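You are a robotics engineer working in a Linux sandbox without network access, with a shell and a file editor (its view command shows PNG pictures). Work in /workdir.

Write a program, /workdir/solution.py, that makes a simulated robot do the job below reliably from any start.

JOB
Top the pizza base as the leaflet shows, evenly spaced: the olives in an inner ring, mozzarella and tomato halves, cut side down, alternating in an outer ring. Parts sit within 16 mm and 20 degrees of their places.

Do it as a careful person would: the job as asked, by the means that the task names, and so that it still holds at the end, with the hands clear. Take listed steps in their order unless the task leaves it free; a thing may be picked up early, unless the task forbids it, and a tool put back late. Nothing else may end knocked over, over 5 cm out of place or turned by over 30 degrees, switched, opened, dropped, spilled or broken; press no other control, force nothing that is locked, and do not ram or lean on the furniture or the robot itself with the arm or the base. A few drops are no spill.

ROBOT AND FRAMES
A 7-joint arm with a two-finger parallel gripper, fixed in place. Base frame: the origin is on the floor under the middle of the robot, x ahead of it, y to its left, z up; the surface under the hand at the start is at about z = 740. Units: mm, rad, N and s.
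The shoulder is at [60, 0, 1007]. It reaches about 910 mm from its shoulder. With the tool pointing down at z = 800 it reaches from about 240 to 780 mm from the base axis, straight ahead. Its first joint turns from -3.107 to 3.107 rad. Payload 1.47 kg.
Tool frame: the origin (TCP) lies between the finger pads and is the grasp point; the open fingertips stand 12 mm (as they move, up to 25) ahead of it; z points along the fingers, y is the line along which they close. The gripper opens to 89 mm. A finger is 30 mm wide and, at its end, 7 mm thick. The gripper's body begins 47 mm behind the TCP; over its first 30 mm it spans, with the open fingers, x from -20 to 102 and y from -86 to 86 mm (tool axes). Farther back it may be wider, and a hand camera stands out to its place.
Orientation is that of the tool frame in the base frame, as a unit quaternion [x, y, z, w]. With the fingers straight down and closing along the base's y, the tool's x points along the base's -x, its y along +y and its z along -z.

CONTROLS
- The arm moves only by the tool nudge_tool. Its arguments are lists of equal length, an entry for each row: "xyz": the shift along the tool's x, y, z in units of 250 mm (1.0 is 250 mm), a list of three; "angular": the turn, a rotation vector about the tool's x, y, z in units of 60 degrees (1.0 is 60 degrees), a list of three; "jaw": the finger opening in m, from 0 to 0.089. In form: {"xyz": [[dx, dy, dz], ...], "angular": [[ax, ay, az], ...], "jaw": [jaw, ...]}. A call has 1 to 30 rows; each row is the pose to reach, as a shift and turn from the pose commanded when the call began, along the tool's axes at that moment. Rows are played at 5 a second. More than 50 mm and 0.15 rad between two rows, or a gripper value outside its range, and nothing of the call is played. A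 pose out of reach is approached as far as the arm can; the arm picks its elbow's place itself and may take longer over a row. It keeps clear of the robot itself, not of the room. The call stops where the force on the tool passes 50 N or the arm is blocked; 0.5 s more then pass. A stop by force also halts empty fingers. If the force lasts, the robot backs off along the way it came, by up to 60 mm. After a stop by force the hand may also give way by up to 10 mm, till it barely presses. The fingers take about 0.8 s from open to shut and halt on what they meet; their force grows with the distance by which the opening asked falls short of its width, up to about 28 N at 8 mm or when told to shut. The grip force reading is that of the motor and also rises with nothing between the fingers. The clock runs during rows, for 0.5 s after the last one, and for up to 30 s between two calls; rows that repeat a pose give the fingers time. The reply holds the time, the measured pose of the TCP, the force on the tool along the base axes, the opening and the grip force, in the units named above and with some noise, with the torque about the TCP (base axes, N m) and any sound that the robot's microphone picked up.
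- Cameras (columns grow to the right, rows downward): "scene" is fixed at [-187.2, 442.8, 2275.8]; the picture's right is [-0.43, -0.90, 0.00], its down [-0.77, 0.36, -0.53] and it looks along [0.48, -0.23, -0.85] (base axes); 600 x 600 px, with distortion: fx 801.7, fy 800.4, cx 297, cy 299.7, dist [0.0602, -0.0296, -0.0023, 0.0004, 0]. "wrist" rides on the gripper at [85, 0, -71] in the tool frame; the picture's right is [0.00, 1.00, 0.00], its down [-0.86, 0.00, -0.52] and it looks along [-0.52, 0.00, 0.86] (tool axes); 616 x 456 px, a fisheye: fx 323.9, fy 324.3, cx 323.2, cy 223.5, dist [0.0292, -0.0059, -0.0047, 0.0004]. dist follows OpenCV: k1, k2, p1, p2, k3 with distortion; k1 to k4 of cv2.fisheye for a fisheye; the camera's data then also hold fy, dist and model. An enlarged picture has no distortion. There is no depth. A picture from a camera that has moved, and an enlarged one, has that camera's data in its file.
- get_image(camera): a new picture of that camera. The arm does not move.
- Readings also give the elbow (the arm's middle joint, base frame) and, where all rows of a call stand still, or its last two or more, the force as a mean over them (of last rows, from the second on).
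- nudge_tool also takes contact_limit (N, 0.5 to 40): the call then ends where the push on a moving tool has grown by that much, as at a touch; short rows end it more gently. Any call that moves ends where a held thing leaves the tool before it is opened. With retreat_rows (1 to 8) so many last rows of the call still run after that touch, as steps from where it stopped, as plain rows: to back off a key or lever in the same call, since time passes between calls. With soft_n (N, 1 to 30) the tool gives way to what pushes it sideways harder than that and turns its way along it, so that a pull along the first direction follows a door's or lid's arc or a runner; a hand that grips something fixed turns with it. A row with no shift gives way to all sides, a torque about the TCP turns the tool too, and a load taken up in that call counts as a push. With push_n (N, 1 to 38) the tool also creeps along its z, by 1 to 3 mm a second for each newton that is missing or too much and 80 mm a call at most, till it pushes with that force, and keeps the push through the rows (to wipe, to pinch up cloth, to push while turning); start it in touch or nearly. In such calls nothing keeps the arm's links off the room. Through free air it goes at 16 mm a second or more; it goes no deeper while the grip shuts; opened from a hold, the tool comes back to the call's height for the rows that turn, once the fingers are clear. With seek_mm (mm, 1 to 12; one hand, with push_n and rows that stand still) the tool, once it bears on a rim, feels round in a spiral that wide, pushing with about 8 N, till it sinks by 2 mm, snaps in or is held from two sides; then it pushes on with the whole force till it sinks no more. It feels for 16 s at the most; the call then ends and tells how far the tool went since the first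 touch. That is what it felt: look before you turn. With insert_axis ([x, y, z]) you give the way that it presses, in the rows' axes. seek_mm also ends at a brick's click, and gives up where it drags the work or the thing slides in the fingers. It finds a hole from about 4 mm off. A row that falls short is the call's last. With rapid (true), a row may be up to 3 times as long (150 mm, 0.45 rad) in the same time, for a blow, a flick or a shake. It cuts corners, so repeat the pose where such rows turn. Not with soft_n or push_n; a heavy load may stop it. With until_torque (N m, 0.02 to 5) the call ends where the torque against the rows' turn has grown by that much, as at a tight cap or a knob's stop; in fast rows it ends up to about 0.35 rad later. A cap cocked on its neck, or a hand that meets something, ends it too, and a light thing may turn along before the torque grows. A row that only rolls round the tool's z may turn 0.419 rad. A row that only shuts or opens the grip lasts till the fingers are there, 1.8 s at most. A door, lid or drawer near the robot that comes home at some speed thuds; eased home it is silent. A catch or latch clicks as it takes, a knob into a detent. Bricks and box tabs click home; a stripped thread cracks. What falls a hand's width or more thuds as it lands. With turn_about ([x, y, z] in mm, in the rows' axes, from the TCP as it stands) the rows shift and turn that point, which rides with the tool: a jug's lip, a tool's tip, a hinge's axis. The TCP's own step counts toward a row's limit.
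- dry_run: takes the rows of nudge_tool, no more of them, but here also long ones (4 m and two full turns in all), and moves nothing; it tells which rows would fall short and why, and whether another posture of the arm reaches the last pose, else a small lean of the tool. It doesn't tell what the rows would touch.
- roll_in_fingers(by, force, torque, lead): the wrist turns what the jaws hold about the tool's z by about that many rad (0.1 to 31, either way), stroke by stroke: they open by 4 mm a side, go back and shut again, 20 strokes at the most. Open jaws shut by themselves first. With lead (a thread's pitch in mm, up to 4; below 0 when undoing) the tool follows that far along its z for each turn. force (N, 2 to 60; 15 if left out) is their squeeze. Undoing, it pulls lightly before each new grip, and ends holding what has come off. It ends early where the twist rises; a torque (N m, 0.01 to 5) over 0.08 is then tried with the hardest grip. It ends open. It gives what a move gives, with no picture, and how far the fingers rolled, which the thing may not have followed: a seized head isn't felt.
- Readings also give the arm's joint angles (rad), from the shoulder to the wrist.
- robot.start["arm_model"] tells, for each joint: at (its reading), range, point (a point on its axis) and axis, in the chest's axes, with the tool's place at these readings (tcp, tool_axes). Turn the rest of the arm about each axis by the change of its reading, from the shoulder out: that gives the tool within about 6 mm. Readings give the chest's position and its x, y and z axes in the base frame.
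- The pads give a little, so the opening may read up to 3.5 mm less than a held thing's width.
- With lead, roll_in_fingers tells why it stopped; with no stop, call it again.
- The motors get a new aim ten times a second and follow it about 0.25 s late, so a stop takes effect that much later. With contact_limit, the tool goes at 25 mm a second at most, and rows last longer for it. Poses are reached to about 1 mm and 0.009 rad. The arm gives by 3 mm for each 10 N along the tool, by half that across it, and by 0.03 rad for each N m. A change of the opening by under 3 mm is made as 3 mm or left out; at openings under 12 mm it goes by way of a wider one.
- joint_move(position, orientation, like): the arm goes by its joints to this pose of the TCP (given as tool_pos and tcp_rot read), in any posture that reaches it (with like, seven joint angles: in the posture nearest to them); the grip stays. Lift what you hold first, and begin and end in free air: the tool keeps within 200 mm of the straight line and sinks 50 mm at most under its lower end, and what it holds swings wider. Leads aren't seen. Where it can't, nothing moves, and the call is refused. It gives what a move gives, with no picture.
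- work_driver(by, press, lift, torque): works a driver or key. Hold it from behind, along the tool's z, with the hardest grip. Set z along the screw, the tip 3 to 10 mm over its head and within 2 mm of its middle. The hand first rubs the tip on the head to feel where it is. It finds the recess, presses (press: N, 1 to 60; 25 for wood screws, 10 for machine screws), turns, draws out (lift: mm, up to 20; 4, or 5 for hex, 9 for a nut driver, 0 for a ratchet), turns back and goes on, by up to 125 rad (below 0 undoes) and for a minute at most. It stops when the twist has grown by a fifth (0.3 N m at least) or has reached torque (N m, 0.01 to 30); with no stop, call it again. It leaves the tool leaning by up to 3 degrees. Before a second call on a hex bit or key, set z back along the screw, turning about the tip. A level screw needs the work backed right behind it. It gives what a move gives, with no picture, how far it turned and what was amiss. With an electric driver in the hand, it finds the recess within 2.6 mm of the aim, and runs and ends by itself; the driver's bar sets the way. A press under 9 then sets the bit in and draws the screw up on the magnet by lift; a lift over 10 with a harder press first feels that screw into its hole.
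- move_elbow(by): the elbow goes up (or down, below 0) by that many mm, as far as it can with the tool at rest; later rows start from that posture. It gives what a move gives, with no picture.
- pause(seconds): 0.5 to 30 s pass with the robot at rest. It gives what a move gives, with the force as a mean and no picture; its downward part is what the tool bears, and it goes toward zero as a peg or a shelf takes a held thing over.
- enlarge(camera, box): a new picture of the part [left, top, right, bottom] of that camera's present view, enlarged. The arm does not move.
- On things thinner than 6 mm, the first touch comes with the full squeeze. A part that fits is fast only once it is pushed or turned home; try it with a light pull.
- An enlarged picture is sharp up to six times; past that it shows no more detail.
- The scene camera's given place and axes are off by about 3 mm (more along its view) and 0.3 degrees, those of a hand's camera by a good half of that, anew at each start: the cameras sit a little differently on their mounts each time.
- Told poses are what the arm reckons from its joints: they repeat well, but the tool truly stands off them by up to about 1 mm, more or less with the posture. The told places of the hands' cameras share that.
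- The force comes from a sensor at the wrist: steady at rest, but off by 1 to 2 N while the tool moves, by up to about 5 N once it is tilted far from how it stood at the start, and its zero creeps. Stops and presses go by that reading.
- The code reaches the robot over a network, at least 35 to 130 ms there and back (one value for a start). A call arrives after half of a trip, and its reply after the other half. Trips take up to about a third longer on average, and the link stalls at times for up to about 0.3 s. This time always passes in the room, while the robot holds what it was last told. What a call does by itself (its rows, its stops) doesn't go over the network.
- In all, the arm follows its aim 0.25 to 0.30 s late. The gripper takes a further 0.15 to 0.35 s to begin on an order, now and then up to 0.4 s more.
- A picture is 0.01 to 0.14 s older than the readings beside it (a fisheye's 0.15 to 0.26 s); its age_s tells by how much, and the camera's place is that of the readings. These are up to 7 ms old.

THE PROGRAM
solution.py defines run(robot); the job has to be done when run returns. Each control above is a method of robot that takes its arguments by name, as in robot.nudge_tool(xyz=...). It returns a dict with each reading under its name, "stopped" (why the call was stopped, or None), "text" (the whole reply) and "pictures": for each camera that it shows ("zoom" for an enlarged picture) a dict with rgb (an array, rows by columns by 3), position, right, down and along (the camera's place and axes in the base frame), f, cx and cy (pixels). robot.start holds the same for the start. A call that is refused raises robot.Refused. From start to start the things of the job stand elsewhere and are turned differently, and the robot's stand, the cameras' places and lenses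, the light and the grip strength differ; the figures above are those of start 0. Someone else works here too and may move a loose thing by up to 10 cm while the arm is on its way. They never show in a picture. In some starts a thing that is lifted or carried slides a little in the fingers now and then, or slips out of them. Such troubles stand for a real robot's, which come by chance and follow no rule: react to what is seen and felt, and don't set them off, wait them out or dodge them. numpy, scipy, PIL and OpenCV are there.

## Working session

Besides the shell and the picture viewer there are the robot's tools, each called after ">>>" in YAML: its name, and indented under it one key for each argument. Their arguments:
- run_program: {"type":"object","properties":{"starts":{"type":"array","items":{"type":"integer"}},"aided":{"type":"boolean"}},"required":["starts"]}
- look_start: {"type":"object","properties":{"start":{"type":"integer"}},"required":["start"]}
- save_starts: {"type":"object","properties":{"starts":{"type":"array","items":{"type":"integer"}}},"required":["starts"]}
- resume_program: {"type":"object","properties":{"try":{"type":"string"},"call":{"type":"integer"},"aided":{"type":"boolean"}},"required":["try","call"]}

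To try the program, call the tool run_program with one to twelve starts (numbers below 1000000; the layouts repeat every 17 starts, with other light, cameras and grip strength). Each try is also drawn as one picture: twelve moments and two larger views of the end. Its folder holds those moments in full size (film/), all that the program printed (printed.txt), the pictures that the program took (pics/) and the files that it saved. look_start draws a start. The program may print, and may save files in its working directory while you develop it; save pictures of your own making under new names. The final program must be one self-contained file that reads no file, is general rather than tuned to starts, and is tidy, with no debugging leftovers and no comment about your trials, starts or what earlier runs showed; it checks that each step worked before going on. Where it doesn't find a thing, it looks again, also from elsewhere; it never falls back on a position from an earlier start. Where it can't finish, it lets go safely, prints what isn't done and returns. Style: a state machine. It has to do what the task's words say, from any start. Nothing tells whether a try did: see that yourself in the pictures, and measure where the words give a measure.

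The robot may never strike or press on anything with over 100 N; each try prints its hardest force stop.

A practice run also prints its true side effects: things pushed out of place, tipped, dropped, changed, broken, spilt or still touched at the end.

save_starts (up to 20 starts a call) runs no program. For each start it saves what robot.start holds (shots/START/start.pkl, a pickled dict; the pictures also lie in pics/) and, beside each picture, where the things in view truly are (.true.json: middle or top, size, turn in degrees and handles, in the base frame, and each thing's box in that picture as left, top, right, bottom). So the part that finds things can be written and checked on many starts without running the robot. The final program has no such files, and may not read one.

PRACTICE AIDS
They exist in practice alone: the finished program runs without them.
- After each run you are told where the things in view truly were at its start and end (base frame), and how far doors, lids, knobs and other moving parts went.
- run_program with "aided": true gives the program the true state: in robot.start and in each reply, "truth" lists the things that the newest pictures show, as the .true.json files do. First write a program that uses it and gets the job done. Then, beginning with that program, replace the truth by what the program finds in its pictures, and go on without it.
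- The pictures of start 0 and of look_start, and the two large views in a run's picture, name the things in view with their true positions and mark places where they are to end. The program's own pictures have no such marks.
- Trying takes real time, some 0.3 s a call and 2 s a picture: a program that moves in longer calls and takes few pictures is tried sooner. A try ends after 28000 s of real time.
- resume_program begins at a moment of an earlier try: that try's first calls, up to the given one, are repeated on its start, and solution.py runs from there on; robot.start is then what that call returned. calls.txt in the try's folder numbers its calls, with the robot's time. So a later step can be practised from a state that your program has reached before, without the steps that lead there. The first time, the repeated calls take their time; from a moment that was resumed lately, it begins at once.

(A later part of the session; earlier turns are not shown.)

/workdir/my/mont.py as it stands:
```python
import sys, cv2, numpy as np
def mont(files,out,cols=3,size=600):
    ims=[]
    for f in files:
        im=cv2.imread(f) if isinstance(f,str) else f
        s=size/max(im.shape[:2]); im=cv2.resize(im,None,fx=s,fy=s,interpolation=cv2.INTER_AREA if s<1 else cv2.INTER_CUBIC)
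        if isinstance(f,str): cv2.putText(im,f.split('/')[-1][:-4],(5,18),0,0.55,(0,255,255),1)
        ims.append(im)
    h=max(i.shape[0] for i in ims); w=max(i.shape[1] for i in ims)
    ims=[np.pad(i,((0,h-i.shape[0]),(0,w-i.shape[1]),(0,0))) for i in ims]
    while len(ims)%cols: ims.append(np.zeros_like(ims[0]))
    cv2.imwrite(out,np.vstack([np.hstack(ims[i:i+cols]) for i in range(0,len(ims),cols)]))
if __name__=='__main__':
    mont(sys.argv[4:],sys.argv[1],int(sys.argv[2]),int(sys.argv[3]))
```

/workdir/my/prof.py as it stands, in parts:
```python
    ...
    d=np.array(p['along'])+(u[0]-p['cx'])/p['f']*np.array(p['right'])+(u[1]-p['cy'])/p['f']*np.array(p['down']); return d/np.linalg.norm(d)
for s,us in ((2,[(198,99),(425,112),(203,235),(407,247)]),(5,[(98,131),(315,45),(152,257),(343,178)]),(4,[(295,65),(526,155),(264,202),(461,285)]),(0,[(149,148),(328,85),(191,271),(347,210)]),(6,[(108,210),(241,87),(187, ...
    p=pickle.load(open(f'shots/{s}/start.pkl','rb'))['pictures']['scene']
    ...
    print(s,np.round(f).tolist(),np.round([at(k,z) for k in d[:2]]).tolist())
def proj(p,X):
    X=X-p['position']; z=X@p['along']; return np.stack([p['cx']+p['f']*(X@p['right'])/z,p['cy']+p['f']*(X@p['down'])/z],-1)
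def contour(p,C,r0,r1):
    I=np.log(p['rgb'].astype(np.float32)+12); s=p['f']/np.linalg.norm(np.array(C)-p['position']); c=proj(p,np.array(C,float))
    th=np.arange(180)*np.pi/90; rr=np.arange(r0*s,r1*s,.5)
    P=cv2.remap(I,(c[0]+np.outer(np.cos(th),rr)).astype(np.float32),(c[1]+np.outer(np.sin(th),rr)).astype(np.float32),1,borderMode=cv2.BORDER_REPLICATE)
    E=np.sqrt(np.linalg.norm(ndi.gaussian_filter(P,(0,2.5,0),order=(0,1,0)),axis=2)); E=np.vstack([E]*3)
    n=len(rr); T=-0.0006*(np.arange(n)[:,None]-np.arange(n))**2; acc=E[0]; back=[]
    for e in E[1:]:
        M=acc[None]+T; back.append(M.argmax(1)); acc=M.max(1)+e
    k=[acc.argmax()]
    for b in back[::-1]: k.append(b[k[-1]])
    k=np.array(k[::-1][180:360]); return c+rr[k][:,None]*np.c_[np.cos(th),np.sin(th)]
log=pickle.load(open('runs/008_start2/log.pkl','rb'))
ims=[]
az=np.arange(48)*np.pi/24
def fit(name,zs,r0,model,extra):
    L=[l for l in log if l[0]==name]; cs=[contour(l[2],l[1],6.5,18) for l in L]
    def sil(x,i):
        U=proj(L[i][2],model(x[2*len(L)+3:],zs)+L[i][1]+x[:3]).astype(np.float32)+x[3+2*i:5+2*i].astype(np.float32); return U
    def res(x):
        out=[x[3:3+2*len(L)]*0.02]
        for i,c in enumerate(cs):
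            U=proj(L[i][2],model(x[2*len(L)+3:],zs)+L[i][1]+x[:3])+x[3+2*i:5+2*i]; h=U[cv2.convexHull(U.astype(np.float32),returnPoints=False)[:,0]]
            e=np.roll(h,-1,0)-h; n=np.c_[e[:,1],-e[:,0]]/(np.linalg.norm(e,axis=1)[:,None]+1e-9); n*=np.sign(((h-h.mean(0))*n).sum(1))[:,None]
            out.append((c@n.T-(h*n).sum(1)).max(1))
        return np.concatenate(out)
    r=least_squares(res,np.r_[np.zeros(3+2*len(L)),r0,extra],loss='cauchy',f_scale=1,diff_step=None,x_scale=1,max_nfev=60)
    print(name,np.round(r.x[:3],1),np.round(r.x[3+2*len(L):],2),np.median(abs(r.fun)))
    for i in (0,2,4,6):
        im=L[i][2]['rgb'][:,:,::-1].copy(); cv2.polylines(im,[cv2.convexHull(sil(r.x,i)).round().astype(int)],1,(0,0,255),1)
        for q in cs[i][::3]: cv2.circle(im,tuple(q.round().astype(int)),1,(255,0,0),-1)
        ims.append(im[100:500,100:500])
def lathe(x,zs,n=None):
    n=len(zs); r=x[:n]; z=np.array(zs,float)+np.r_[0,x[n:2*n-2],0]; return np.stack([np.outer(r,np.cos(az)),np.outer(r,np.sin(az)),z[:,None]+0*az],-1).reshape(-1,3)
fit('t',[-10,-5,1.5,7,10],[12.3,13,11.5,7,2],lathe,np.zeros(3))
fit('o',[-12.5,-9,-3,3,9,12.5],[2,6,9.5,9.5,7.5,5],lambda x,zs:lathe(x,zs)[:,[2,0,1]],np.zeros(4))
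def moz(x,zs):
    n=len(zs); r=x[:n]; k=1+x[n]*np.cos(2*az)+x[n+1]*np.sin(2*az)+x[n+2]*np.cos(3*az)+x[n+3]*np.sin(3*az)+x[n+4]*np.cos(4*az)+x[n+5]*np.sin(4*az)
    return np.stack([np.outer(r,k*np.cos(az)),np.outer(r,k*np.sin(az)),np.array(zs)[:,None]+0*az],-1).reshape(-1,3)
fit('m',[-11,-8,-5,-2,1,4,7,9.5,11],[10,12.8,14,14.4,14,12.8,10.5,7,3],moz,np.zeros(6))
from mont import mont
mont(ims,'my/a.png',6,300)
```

View /workdir/my/a.png

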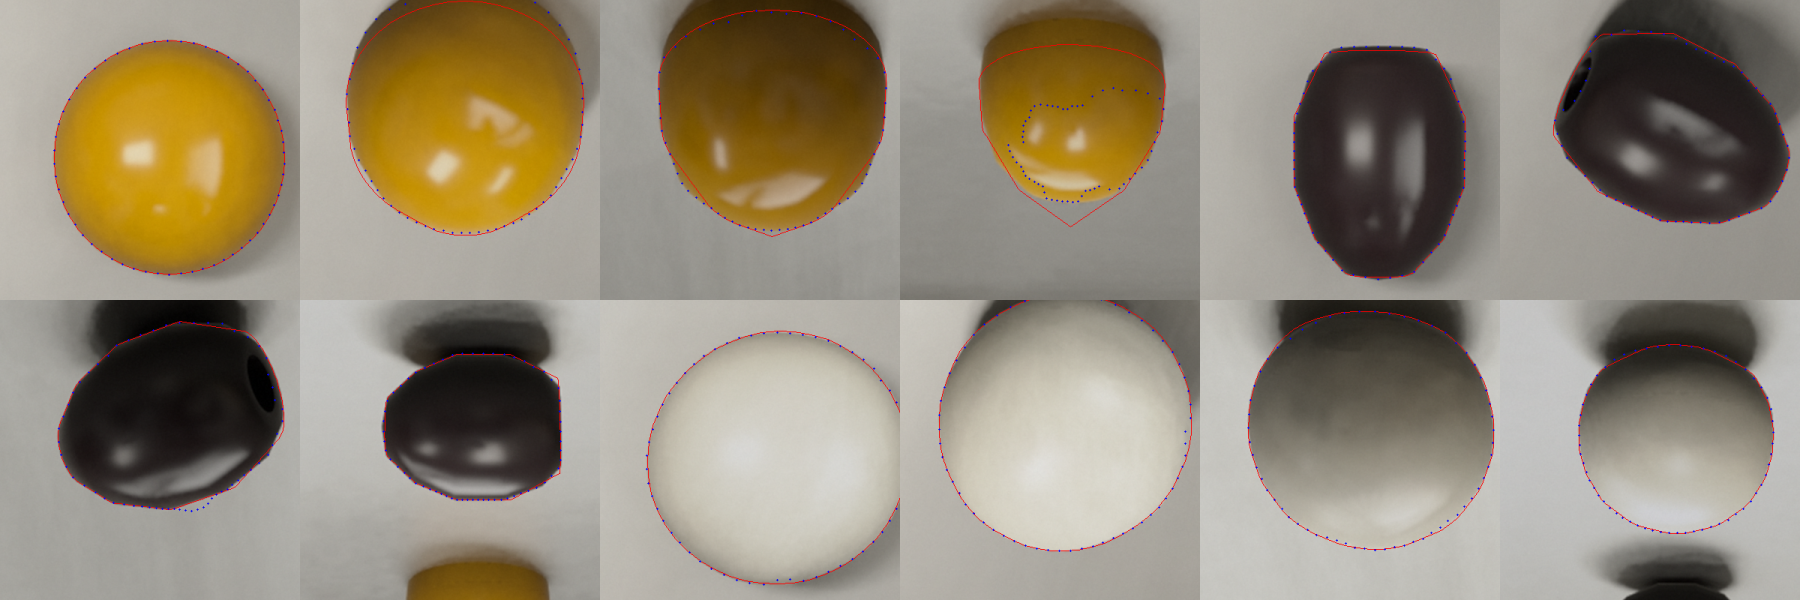

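```bash
cd /workdir; python3 - <<'EOF'
s=open('my/prof.py').read()
head=s[:s.index("for s,us in")]+s[s.index("def proj"):s.index("log=pickle.load")]
head=head.replace("def contour(p,C,r0,r1):\n    I=np.log(p['rgb'].astype(np.float32)+12);","def contour(p,C,r0,r1,name):\n    I=np.log(p['rgb'].astype(np.float32)+12)\n    if name!='m': I=cv2.morphologyEx(I,cv2.MORPH_OPEN,cv2.getStructuringElement(cv2.MORPH_ELLIPSE,(45,45)))\n    if 1:")
body='''
log=pickle.load(open('runs/008_start2/log.pkl','rb'))
az=np.arange(48)*np.pi/24; ims=[]
CT={'m':[380,-121,751],'o':[379,-221,749.5],'t':[380,-321,750]}
L={n:[l[2] for l in log if l[0]==n] for n in CT}
cs={n:[contour(p,CT[n],7.5,18,n) for p in L[n]] for n in CT}
def ring(zs,r,k=1): return np.stack([np.outer(r,k*np.cos(az)),np.outer(r,k*np.sin(az)),np.array(zs,float)[:,None]+0*az],-1).reshape(-1,3)
ZT=[-10,-5,1,5.5,8.5,10]; ZO=[-12.5,-9,-3,3,9,12.5]; ZM=[-11,-8.5,-5,-2,1,4,7,9.5,11]
def models(x):
    k=1+sum(x[21+2*i]*np.cos((i+2)*az)+x[22+2*i]*np.sin((i+2)*az) for i in range(3))
    return {'t':ring(np.array(ZT)+np.r_[0,x[27:31],0],x[:6]),'o':ring(np.array(ZO)+np.r_[0,x[31:35],0],x[6:12])[:,[2,0,1]],'m':ring(ZM,x[12:21],k)}
x0=np.r_[12.3,13,12,9.3,5.5,2.5, 3,6.5,9.5,9.5,7.5,5.5, 9,12.5,14,14.4,14.2,13.2,11,7.5,3.5,np.zeros(14)]
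def U(x,n,i):
    j='tom'.index(n); p=dict(L[n][i]); p['position']=p['position']+np.array([p['right'],p['down'],p['along']]).T@x[35:38]
    return proj(p,models(x)[n]+CT[n]+x[38+3*j:41+3*j])+x[47+14*j+2*i:49+14*j+2*i]
def res(x):
    out=[x[47:]*0.5,(x[:35]-x0)*1.0,x[35:47]*np.r_[1,1,1,[1,1,10]*3]]
    for n in CT:
        for i,c in enumerate(cs[n]):
            u=U(x,n,i); h=u[cv2.convexHull(u.astype(np.float32),returnPoints=False)[:,0]]
            e=np.roll(h,-1,0)-h; m=np.c_[e[:,1],-e[:,0]]/(np.linalg.norm(e,axis=1)[:,None]+1e-9); m*=np.sign(((h-h.mean(0))*m).sum(1))[:,None]
            out.append((c[::2]@m.T-(h*m).sum(1)).max(1))
    return np.concatenate(out)
x=np.r_[x0,np.zeros(12+42)]
for fs in (5,1): r=least_squares(res,x,loss='cauchy',f_scale=fs,max_nfev=40); x=r.x
np.set_printoptions(suppress=True,precision=2,linewidth=200)
print('t',np.array(ZT)+np.r_[0,x[27:31],0],x[:6]);print('o',np.array(ZO)+np.r_[0,x[31:35],0],x[6:12]);print('m',ZM,x[12:21],x[21:27]*100);print(x[35:47],np.median(abs(r.fun)),x[47:].std())
for n in 'tom':
    for i in (0,2,4,6):
        im=L[n][i]['rgb'][:,:,::-1].copy(); cv2.polylines(im,[cv2.convexHull(U(x,n,i).astype(np.float32)).round().astype(int)],1,(0,0,255),1)
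        for q in cs[n][i][::3]: cv2.circle(im,tuple(q.round().astype(int)),1,(255,0,0),-1)
        ims.append(im[60:500,80:520])
from mont import mont
mont(ims,'my/a.png',6,280)
'''
open('my/prof2.py','w').write(head+body)
EOF
time python3 my/prof2.py
```

```text
t [-10.    -4.57   0.88   4.76   6.42  10.  ] [13.67 13.14 11.09  7.16  4.88 -0.  ]
o [-12.5   -8.48  -2.55   4.26   9.77  12.5 ] [3.85 7.39 9.71 9.75 7.96 5.51]
m [-11, -8.5, -5, -2, 1, 4, 7, 9.5, 11] [ 7.62 13.13 14.23 14.33 13.8  12.16  9.19  4.92  2.75] [-2.29 -1.2   0.29 -0.3   0.03  0.1 ]
[ 0.18 -0.05  0.56  0.44  1.63 -0.02  0.39  1.52 -3.57  0.18  1.34 -1.26] 0.6195843007666023 5.160587286805162
real	0m21.069s
user	0m26.926s
sys	0m0.064s
```

View /workdir/my/a.png

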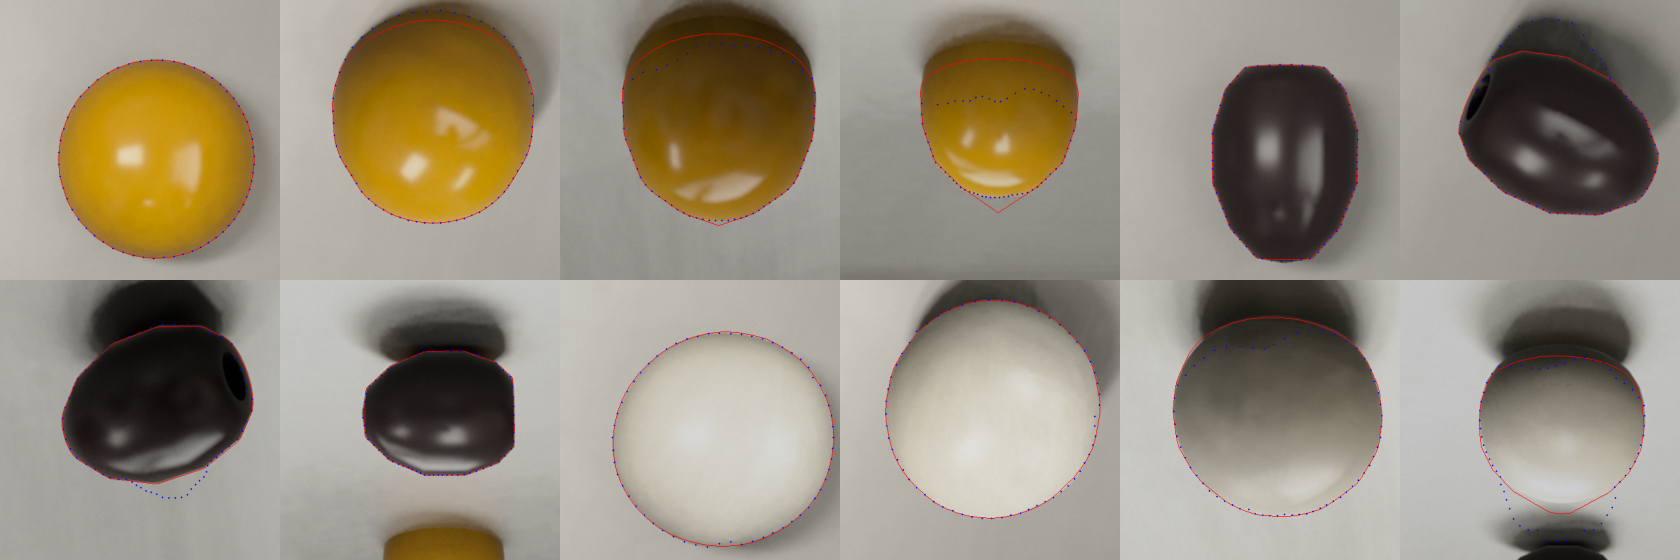

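```bash
cd /workdir; mkdir -p src; cat > src/10_model.py <<'EOF'
"""Top a pizza base as its leaflet shows: olives, then mozzarella, then tomato halves.

Lengths are in mm and angles in rad, in the robot's base frame unless said otherwise.
"""
from dataclasses import dataclass, field
from typing import NamedTuple

import cv2
import numpy as np
from scipy import ndimage
from scipy.spatial.transform import Rotation

DEG = np.pi / 180
UP = np.array([0.0, 0.0, 1.0])
COUNTER_Z = 740.0
BOARD_Z = COUNTER_Z + 14
FOOD_Z = COUNTER_Z + 26           # about where the middle of a topping lies


def unit(v):
    return v / np.linalg.norm(v, axis=-1, keepdims=True)


def wrap(angle):
    return (angle + np.pi) % (2 * np.pi) - np.pi


def level(angle):
    """Horizontal unit vector(s) with this heading."""
    return np.stack([np.cos(angle), np.sin(angle), np.zeros_like(angle)], -1)


def heading(v):
    return float(np.arctan2(v[1], v[0]))


def turn(rotvec):
    return Rotation.from_rotvec(rotvec).as_matrix()


def apart(a, b):
    """Distance as seen from above."""
    return float(np.hypot(a[0] - b[0], a[1] - b[1]))


# ---------------------------------------------------------------- the recipe

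@dataclass(eq=False)
class Kind:
    """One sort of topping. Its body is a profile of (z, radius) turned about its own z."""
    name: str
    profile: tuple
    ring: float                   # radius of its ring on the leaflet
    phase: float                  # angle of its first place, from the leaflet's right
    radius: float                 # of its outline, roughly
    rights_itself: float          # let go with less lean than this, it settles the right way up
    face: tuple = None            # (z, radius) of a visible flat: the cut or the pit hole
    oval: float = 0.0             # by this share its x is shorter and its y longer
    lies: bool = False            # its axis is level when it sits right
    points: np.ndarray = field(init=False)

    def __post_init__(self):
        around = level(np.arange(32) * np.pi / 16) * [1 - self.oval, 1 + self.oval, 1]
        self.points = np.vstack([around * r + UP * z for z, r in self.profile])


OLIVE = Kind("olive", ((-12.5, 3.6), (-8.7, 7.1), (-2.6, 9.5), (4.2, 9.5), (9.8, 7.7), (12.5, 5.4)),
             ring=42.0, phase=0.0, radius=11.0, rights_itself=45 * DEG, face=(12.5, 3.3), lies=True)
MOZZARELLA = Kind("mozzarella",
                  ((-11, 8.6), (-8.5, 12.2), (-5, 13.9), (-2, 14.4), (1, 14.2), (4, 13.1), (7, 10.9), (9.5, 7.3), (11, 3)),
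                  ring=88.0, phase=30 * DEG, radius=14.2, rights_itself=80 * DEG, oval=0.028)
TOMATO = Kind("tomato half", ((-10, 12.4), (-5, 13), (1, 12), (5.5, 9.3), (8.8, 5), (10, 2)),
              ring=88.0, phase=0.0, radius=12.8, rights_itself=43 * DEG, face=(-10, 12.4))
STEPS = (OLIVE, MOZZARELLA, TOMATO)
PER_RING = 6

SAUCE_RADIUS = 112.0
# The wavy rim of the sauce as the leaflet draws it: (waves per turn, amplitude, phase).
SAUCE_WAVES = ((5, 1.1, -8 * DEG), (8, 0.3, -92 * DEG), (13, 0.6, 120 * DEG))


@dataclass(eq=False)
class Part:
    """A topping that has been seen; axes is None until it has been looked at closely."""
    kind: Kind
    pos: np.ndarray
    score: float
    axes: np.ndarray = None

    @property
    def body(self):
        return self.pos + self.kind.points @ self.axes.T

    @property
    def lean(self):
        """How far it is tipped from sitting right."""
        rise = np.clip(self.axes[2, 2], -1, 1)
        return abs(np.arcsin(rise)) if self.kind.lies else np.arccos(rise)

    @property
    def yaw(self):
        """Heading of the side that faces outward on the leaflet."""
        return heading(self.axes[:, 2 if self.kind.lies else 0])
EOF
cat > src/20_vision.py <<'EOF'


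# ---------------------------------------------------------------- pictures

def project(picture, points):
    """Pixels at which a camera sees points."""
    axes = np.array([picture["right"], picture["down"], picture["along"]])
    v = (points - picture["position"]) @ axes.T
    off = np.hypot(v[..., 0], v[..., 1]) + 1e-9
    if picture.get("model") == "fisheye":
        theta = np.arctan2(off, v[..., 2])
        scale = theta * np.polyval([*picture["dist"][3::-1], 1], theta ** 2) / off
        x, y = v[..., 0] * scale, v[..., 1] * scale
    else:
        depth = np.maximum(v[..., 2], 1.0)
        x, y = v[..., 0] / depth, v[..., 1] / depth
        if picture.get("model"):
            k1, k2, p1, p2, k3 = picture["dist"]
            r2 = np.minimum(x * x + y * y, 1.0)
            scale = np.polyval([k3, k2, k1, 1], r2)
            x, y = (x * scale + 2 * p1 * x * y + p2 * (r2 + 2 * x * x),
                    y * scale + 2 * p2 * x * y + p1 * (r2 + 2 * y * y))
    return np.stack([picture["cx"] + picture["f"] * x, picture["cy"] + picture.get("fy", picture["f"]) * y], -1)


def sample(picture, grid, pitch):
    """Colours at a grid of points that lie pitch mm apart, and which of them are in the picture."""
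    pixels = project(picture, grid).astype(np.float32)
    rgb = picture["rgb"].astype(np.float32)
    step = pitch * picture["f"] / np.linalg.norm(grid.mean((0, 1)) - picture["position"])
    if step > 1.2:
        rgb = cv2.GaussianBlur(rgb, (0, 0), 0.4 * step)
    inside = np.all((pixels >= 0) & (pixels <= np.array(rgb.shape[1::-1]) - 1), -1)
    return cv2.remap(rgb, pixels, None, cv2.INTER_LINEAR, borderMode=cv2.BORDER_REPLICATE), inside


def blur(image, sigma):
    return cv2.GaussianBlur(image, (0, 0), sigma)


def ramp(value, low, high):
    return np.clip((value - low) / (high - low), 0, 1)


def tints(rgb):
    """Redness over green and yellowness over blue, free of brightness."""
    r, g, b = np.moveaxis(np.log(rgb + 6), -1, 0)
    return r - g, g - b


def edge_field(rgb, sigma):
    """Sharp edges as (cos, sin) of twice their normal's angle; faint and strong ones weigh alike."""
    band = blur(rgb, sigma) - blur(rgb, 3.5 * sigma)
    gx, gy = cv2.Scharr(band, -1, 1, 0) / 32, cv2.Scharr(band, -1, 0, 1) / 32
    xx, yy, xy = (blur((a * b).sum(-1), sigma) for a, b in ((gx, gx), (gy, gy), (gx, gy)))
    energy = xx + yy
    peak = ndimage.maximum_filter(energy, 2 * round(4 * sigma) + 1)
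    return np.stack([xx - yy, 2 * xy], -1) / (peak + 3 * np.median(energy) + 0.02)[..., None]


class Patch:
    """A picture redrawn as if its camera were aimed at a point, at so many pixels per mm there."""

    def __init__(self, picture, centre, half, scale):
        self.eye, self.scale, self.mid = picture["position"], scale, round(half * scale)
        self.range = np.linalg.norm(centre - self.eye)
        along = unit(centre - self.eye)
        right = unit(np.cross(picture["down"], along))
        self.axes = np.array([right, np.cross(along, right), along])
        steps = np.arange(-self.mid, self.mid + 1) / scale
        grid = centre + steps[None, :, None] * self.axes[0] + steps[:, None, None] * self.axes[1]
        self.rgb, self.valid = sample(picture, grid, 1 / scale)

    def pixels(self, points):
        v = (points - self.eye) @ self.axes.T
        return self.mid + self.scale * self.range * v[..., :2] / v[..., 2:]

    def ray(self, pixel):
        return unit(np.append((np.asarray(pixel) - self.mid) / self.scale, self.range) @ self.axes)

    def at_height(self, pixel, z):
        ray = self.ray(pixel)
        return self.eye + ray * (z - self.eye[2]) / ray[2]


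# ---------------------------------------------------------------- spotting toppings

def colour_match(kind, rgb, white):
    """How well each pixel's colour suits a kind, from 0 to 1."""
    red, yellow = tints(rgb)
    light = rgb.mean(-1) / white
    if kind is TOMATO:
        return ramp(yellow, 0.25, 0.5) * ramp(red, -0.1, 0.0) * ramp(red - 0.6 * yellow, 0.2, 0.05)
    if kind is OLIVE:
        return ramp(light, 0.55, 0.4) * ramp(red, -0.15, -0.03) * ramp(red, 0.65, 0.45) * ramp(yellow, 0.35, 0.2)
    return ramp(light, 0.35, 0.55) * ramp(abs(red - 0.04), 0.22, 0.14) * ramp(abs(yellow - 0.08), 0.3, 0.2)


def outline_response(edges, long, short, angle):
    """For each pixel, how much of an ellipse about it is drawn by edges."""
    size = int(long + 6)
    y, x = np.mgrid[-size:size + 1, -size:size + 1]
    w = (x + 1j * y) * np.exp(-1j * angle)
    off = (np.hypot(w.real / long, w.imag / short) - 1) * short
    normal = np.angle(w.real / long ** 2 + 1j * w.imag / short ** 2) + angle
    weight = np.exp(-0.5 * (off / (0.11 * short)) ** 2) / (2.2 * np.pi * (long + short))
    return sum(cv2.filter2D(edges[..., i], -1, (weight * wave(2 * normal)).astype(np.float32))
               for i, wave in enumerate((np.cos, np.sin)))


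def likeness(kind, patch, edges):
    """For each pixel of a patch, how much it looks like the middle of a topping of this kind."""
    r = kind.radius * patch.scale
    if kind.lies:
        shape = np.max([outline_response(edges, 1.1 * r, 0.87 * r, a) for a in np.arange(6) * np.pi / 6], 0)
    else:
        shape = np.max([outline_response(edges, k * r, k * r, 0) for k in (0.92, 1.04)], 0)
    white = max(np.percentile(patch.rgb.mean(-1), 95), 140)
    colour = blur(colour_match(kind, patch.rgb, white).astype(np.float32), 0.35 * r)
    return shape * ramp(colour, 0.3, 0.75) * patch.valid


def spot_parts(picture, centre, half, least=0.2):
    """Everything about a point that may be a topping, best first."""
    patch = Patch(picture, centre, half, 1.5)
    edges = edge_field(patch.rgb, 1.0)
    found = []
    for kind in STEPS:
        like = likeness(kind, patch, edges)
        for row, col in np.argwhere((like > least) & (like == ndimage.maximum_filter(like, 15))):
            found.append(Part(kind, patch.at_height((col, row), centre[2]), float(like[row, col])))
    return thin_out(found)


def thin_out(parts):
    """Of sightings that overlap, keep the best."""
    kept = []
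    for part in sorted(parts, key=lambda p: -p.score):
        if all(apart(part.pos, other.pos) > 16 for other in kept):
            kept.append(part)
    return kept


# ---------------------------------------------------------------- fitting a topping's pose

def along_loop(loop, count):
    """Evenly spaced points on a closed polygon, with the direction of the side that each is on."""
    sides = np.roll(loop, -1, 0) - loop
    ends = np.concatenate([[0], np.cumsum(np.hypot(*sides.T))])
    at = (np.arange(count) + 0.5) / count * ends[-1]
    side = np.searchsorted(ends, at) - 1
    points = loop[side] + sides[side] * ((at - ends[side]) / np.diff(ends)[side])[:, None]
    return points, np.arctan2(sides[side, 1], sides[side, 0])


class CloseUp(Patch):
    """An enlarged view of one topping, against which poses can be scored."""
    SCALE, PLAY = 6, 18           # pixels per mm; pixels by which an outline may be slid

    def __init__(self, picture, centre):
        super().__init__(picture, centre, 22, self.SCALE)
        edges = edge_field(self.rgb, 1.1)
        self.fields = {}
        for sigma in (3.0, 1.2):
            soft = blur(edges, sigma) * np.hypot(sigma, 1.4) / 1.4
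            self.fields[sigma] = np.lib.stride_tricks.sliding_window_view(
                np.moveaxis(soft, -1, 0).copy(), (2 * self.PLAY + 1,) * 2, (1, 2))

    def support(self, points, direction, sigma):
        """Summed edge evidence for outline points, for every slide of the outline."""
        windows = self.fields[sigma]
        col, row = np.clip(np.round(points).astype(int) - self.PLAY, 0, windows.shape[1] - 1).T
        return -np.tensordot([np.cos(2 * direction), np.sin(2 * direction)], windows[:, row, col], 2)

    def match(self, kind, pos, axes, sigma):
        """Score of a pose, and the ray on which the topping's middle then lies."""
        hull = cv2.convexHull(self.pixels(pos + kind.points @ axes.T).astype(np.float32))[:, 0]
        total = self.support(*along_loop(hull, 64), sigma)
        if kind.face:
            z, r = kind.face
            if z * axes[:, 2] @ unit(self.eye - pos) > 0.2 * abs(z):
                rim = self.pixels(pos + (level(np.arange(24) * np.pi / 12) * r + UP * z) @ axes.T)
                points, direction = along_loop(rim, round(3.5 * r))
                inner = np.array([cv2.pointPolygonTest(hull, tuple(p), True) > self.scale for p in points])
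                total = total + self.support(points[inner], direction[inner], sigma) - 0.3 * inner.sum()
        row, col = np.unravel_index(total.argmax(), total.shape)
        return total[row, col] / 64, self.ray(self.pixels(pos) + (col - self.PLAY, row - self.PLAY))


def meet(eyes, rays, near):
    """The point closest to some rays (and, where they leave it open, to near), and their largest miss."""
    across = [np.eye(3) - np.outer(ray, ray) for ray in rays]
    point = np.linalg.solve(sum(across) + 1e-4 * np.eye(3), sum(m @ e for m, e in zip(across, eyes)) + 1e-4 * near)
    return point, max(np.linalg.norm(m @ (point - e)) for m, e in zip(across, eyes))


def trial_axes(kind):
    """Orientations spread over all the ways that a topping can lie."""
    for tilt in (0, 60, 90, 120, 180) if kind.lies else range(0, 181, 20):
        for swing in np.linspace(0, 2 * np.pi, max(1, round(20 * np.sin(tilt * DEG))), endpoint=False):
            for spin in (0, 60, 120) if kind.oval else (0,):
                yield turn(level(swing) * tilt * DEG) @ turn(UP * spin * DEG)


def fit_part(kind, pictures, guess):
    """Position and orientation of the topping near guess, from enlargements taken at several places."""
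    eyes = [picture["position"] for picture in pictures]
    rays = []
    for picture in pictures:
        patch = Patch(picture, guess, 32, 2)
        like = likeness(kind, patch, edge_field(patch.rgb, 1.0))[32:-32, 32:-32]
        rays.append(patch.ray(np.add(np.unravel_index(like.argmax(), like.shape)[::-1], 32)))
    pos, miss = meet(eyes, rays, guess)
    if miss > 6 or np.linalg.norm(pos - guess) > 35:
        return None
    views = [CloseUp(picture, pos) for picture in pictures]

    def rate(at, axes, sigma):
        scores, rays = zip(*(view.match(kind, at, axes, sigma) for view in views))
        return np.mean(scores), axes, rays

    def refine(start):
        at = meet(eyes, start[2], pos)[0]
        best = start
        for step, sigma in ((10, 3.0), (6, 1.2), (3, 1.2)):
            best = rate(at, best[1], sigma)
            for _ in range(6):
                nudges = [sign * step * DEG * axis for axis in np.diag([1, 1, 3])[:3 if kind.oval else 2] for sign in (1, -1)]
                other = max((rate(at, best[1] @ turn(n), sigma) for n in nudges), key=lambda r: r[0])
                if other[0] <= best[0]:
                    break
                best = other
            at = meet(eyes, best[2], at)[0]
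        return best

    starts = []
    for trial in sorted((rate(pos, axes, 3.0) for axes in trial_axes(kind)), key=lambda r: -r[0]):
        if len(starts) < 4 and all(trial[1][:, 2] @ other[1][:, 2] < np.cos(35 * DEG) for other in starts):
            starts.append(trial)
    results = sorted(map(refine, starts), key=lambda r: -r[0])
    score, axes, rays = results[0]
    pos, miss = meet(eyes, rays, pos)
    part = Part(kind, pos, float(score), axes)
    part.dbg = (miss, [(round(r[0], 2), round(np.degrees(np.arccos(np.clip(r[1][:, 2] @ axes[:, 2], -1, 1))))) for r in results[1:]])
    return part if miss < 3.5 else None
EOF
cat > my/t_fit.py <<'EOF'
import pickle,sys,cv2,numpy as np,time
sys.path.insert(0,'my')
exec(open('src/10_model.py').read()+open('src/20_vision.py').read())
from mont import mont
K={'black olive':OLIVE,'mozzarella ball':MOZZARELLA,'cherry tomato half':TOMATO}
def cases():
    for s in (0,9,13,5):
        T,log=pickle.load(open(f'runs/007_start{s}/log.pkl','rb'))
        for t in T[1:]:
            ps=[l[2] for l in log if l[0] in('top','side') and l[1]==t]
            if ps: yield s,t,ps
def draw(p,part):
    v=Patch(p,part.pos,22,6); c=CloseUp(p,part.pos); _,ray=c.match(part.kind,part.pos,part.axes,1.2)
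    sh=v.pixels(v.eye+ray*v.range)-v.mid
    im=v.rgb[...,::-1].astype(np.uint8).copy()
    for q in along_loop(cv2.convexHull((v.pixels(part.body)+sh).astype(np.float32))[:,0],40)[0]: cv2.circle(im,tuple(q.round().astype(int)),1,(0,0,255),-1)
    return im
if __name__=='__main__':
  ims=[]
  for s,t,ps in cases():
    k=K[t['name']]; t0=time.time(); g=np.array(t['centre']); g[2]=766
    part=fit_part(k,ps,g)
    if part is None: print(s,k.name,'NONE'); continue
    print(s,k.name[:5],np.round(part.pos-t['centre'],1),'sc %.2f lean %.0f/%d dyaw %.0f'%(part.score,part.lean/DEG,t['tilt'],wrap(part.yaw-t['yaw']*DEG)/DEG),'miss %.1f'%part.dbg[0],[(float(a),b) for a,b in part.dbg[1]],'%.1fs'%(time.time()-t0))
EOF
python3 my/t_fit.py
```

```text
0 olive [-0.3  0.2  2.5] sc 0.64 lean 3/0 dyaw 0 miss 0.4 [(0.64, 3), (0.62, 2), (0.5, 166)] 0.3s
0 olive [-1.1  0.4  1.9] sc 0.60 lean 8/0 dyaw -2 miss 0.4 [(0.6, 5), (0.51, 172), (0.49, 171)] 0.2s
0 olive [-0.3  0.9  2. ] sc 0.62 lean 2/0 dyaw 1 miss 0.6 [(0.61, 1), (0.55, 177), (0.55, 172)] 0.3s
0 mozza [-1.   0.4 -0.8] sc 0.67 lean 166/0 dyaw 29 miss 0.2 [(0.65, 3), (0.64, 3), (0.63, 176)] 0.4s
0 mozza [-0.9  0.5 -0.6] sc 0.69 lean 168/0 dyaw 10 miss 0.5 [(0.69, 9), (0.68, 166), (0.68, 7)] 0.4s
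0 mozza [-1.8  0.2 -0.5] sc 0.68 lean 164/0 dyaw -160 miss 0.2 [(0.66, 169), (0.66, 16), (0.64, 5)] 0.3s
0 tomat [2.2 0.3 3.1] sc 0.53 lean 34/0 dyaw 93 miss 0.7 [(0.42, 171), (0.39, 169), (0.39, 169)] 0.3s
0 tomat [ 5.5 -0.9  3.6] sc 0.48 lean 44/46 dyaw -45 miss 1.5 [(0.47, 22), (0.47, 85), (0.41, 161)] 0.3s
0 tomat [1.9 0.4 2.6] sc 0.51 lean 34/0 dyaw -159 miss 0.3 [(0.46, 156), (0.45, 150), (0.45, 166)] 0.3s
9 olive [ 1.  -1.5  1.7] sc 0.72 lean 3/0 dyaw 0 miss 0.8 [(0.72, 2), (0.71, 2), (0.54, 176)] 0.2s
9 olive [-0.  -1.  -0.3] sc 0.64 lean 4/0 dyaw -1 miss 0.9 [(0.63, 1), (0.5, 174), (0.48, 170)] 0.2s
9 olive [ 0.2 -0.1 -0.4] sc 0.60 lean 0/0 dyaw 2 miss 1.0 [(0.59, 2), (0.54, 170), (0.54, 172)] 0.2s
9 mozza [ 0.3  0.3 -2.4] sc 0.72 lean 173/0 dyaw 18 miss 1.2 [(0.72, 7), (0.71, 174), (0.71, 10)] 0.4s
9 mozza [ 0.4 -0.5 -3.4] sc 0.63 lean 168/0 dyaw -152 miss 0.7 [(0.61, 9), (0.6, 173), (0.6, 2)] 0.4s
9 mozza [-0.6 -0.3 -1.5] sc 0.71 lean 167/0 dyaw 18 miss 0.5 [(0.71, 4), (0.68, 173), (0.67, 169)] 0.3s
9 tomat [ 2.7 -1.2  1.6] sc 0.55 lean 30/0 dyaw 69 miss 0.5 [(0.48, 170), (0.47, 173), (0.4, 135)] 0.3s
9 tomat [ 0.  -0.   1.3] sc 0.50 lean 109/110 dyaw 120 miss 0.8 [(0.42, 114), (0.41, 124), (0.4, 52)] 0.3s
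9 tomat [ 7.2 -1.   0.4] sc 0.47 lean 54/39 dyaw -76 miss 0.7 [(0.45, 79), (0.43, 60), (0.42, 155)] 0.3s
13 olive [-1.5 -0.3 -0.3] sc 0.80 lean 0/0 dyaw 0 miss 1.0 [(0.8, 2), (0.79, 2), (0.61, 179)] 0.2s
13 olive [-1.4 -0.6  1.9] sc 0.79 lean 0/0 dyaw 0 miss 1.1 [(0.78, 1), (0.58, 174), (0.46, 152)] 0.2s
13 olive [-0.8 -0.1  1. ] sc 0.81 lean 2/0 dyaw -1 miss 1.5 [(0.8, 1), (0.59, 178), (0.58, 173)] 0.2s
13 mozza [-1.   0.1  0.1] sc 0.78 lean 5/0 dyaw -168 miss 1.2 [(0.77, 174), (0.77, 3), (0.76, 172)] 0.4s
13 mozza [-0.6  0.1 -3.5] sc 0.77 lean 176/0 dyaw -164 miss 1.4 [(0.77, 176), (0.77, 177), (0.76, 177)] 0.4s
13 mozza [-0.5 -0.7 -0.7] sc 0.78 lean 11/0 dyaw -158 miss 0.2 [(0.78, 170), (0.78, 164), (0.78, 12)] 0.3s
13 tomat [-1.6 -1.9  0.5] sc 0.62 lean 20/0 dyaw -173 miss 1.2 [(0.6, 148), (0.59, 150), (0.57, 66)] 0.3s
13 tomat [-1.6  0.3 -8.1] sc 0.62 lean 163/0 dyaw -50 miss 0.8 [(0.61, 3), (0.58, 146), (0.57, 26)] 0.3s
13 tomat [ 4.6 -2.   0.6] sc 0.55 lean 47/36 dyaw -78 miss 0.6 [(0.48, 138), (0.48, 136), (0.48, 136)] 0.4s
5 olive [0.7 0.5 0.8] sc 0.65 lean 2/0 dyaw 0 miss 0.9 [(0.65, 1), (0.62, 2), (0.49, 171)] 0.3s
5 olive [0.6 1.  0.9] sc 0.65 lean 3/0 dyaw -1 miss 0.5 [(0.64, 5), (0.51, 175), (0.48, 172)] 0.3s
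5 olive [1.2 1.8 0.6] sc 0.65 lean 1/0 dyaw 1 miss 0.7 [(0.65, 2), (0.54, 174), (0.53, 174)] 0.3s
5 mozza [-0.2  0.7 -0.9] sc 0.75 lean 169/0 dyaw -158 miss 0.7 [(0.75, 5), (0.74, 170), (0.74, 176)] 0.5s
5 mozza [-0.1  1.   1.2] sc 0.74 lean 7/0 dyaw 16 miss 0.6 [(0.74, 3), (0.74, 177), (0.74, 176)] 0.4s
5 mozza [-1.2  1.5 -1.9] sc 0.74 lean 165/0 dyaw -160 miss 0.1 [(0.74, 173), (0.73, 2), (0.73, 8)] 0.3s
5 tomat [5.  2.3 7.9] sc 0.51 lean 42/135 dyaw -74 miss 1.4 [(0.5, 147), (0.48, 36), (0.41, 148)] 0.3s
5 tomat [-2.8  2.  -7.5] sc 0.46 lean 155/0 dyaw 155 miss 0.4 [(0.44, 165), (0.39, 33), (0.37, 2)] 0.3s
5 tomat [ 1.7 -0.1  2. ] sc 0.55 lean 32/0 dyaw -38 miss 0.5 [(0.47, 174), (0.47, 175), (0.47, 173)] 0.3s
```

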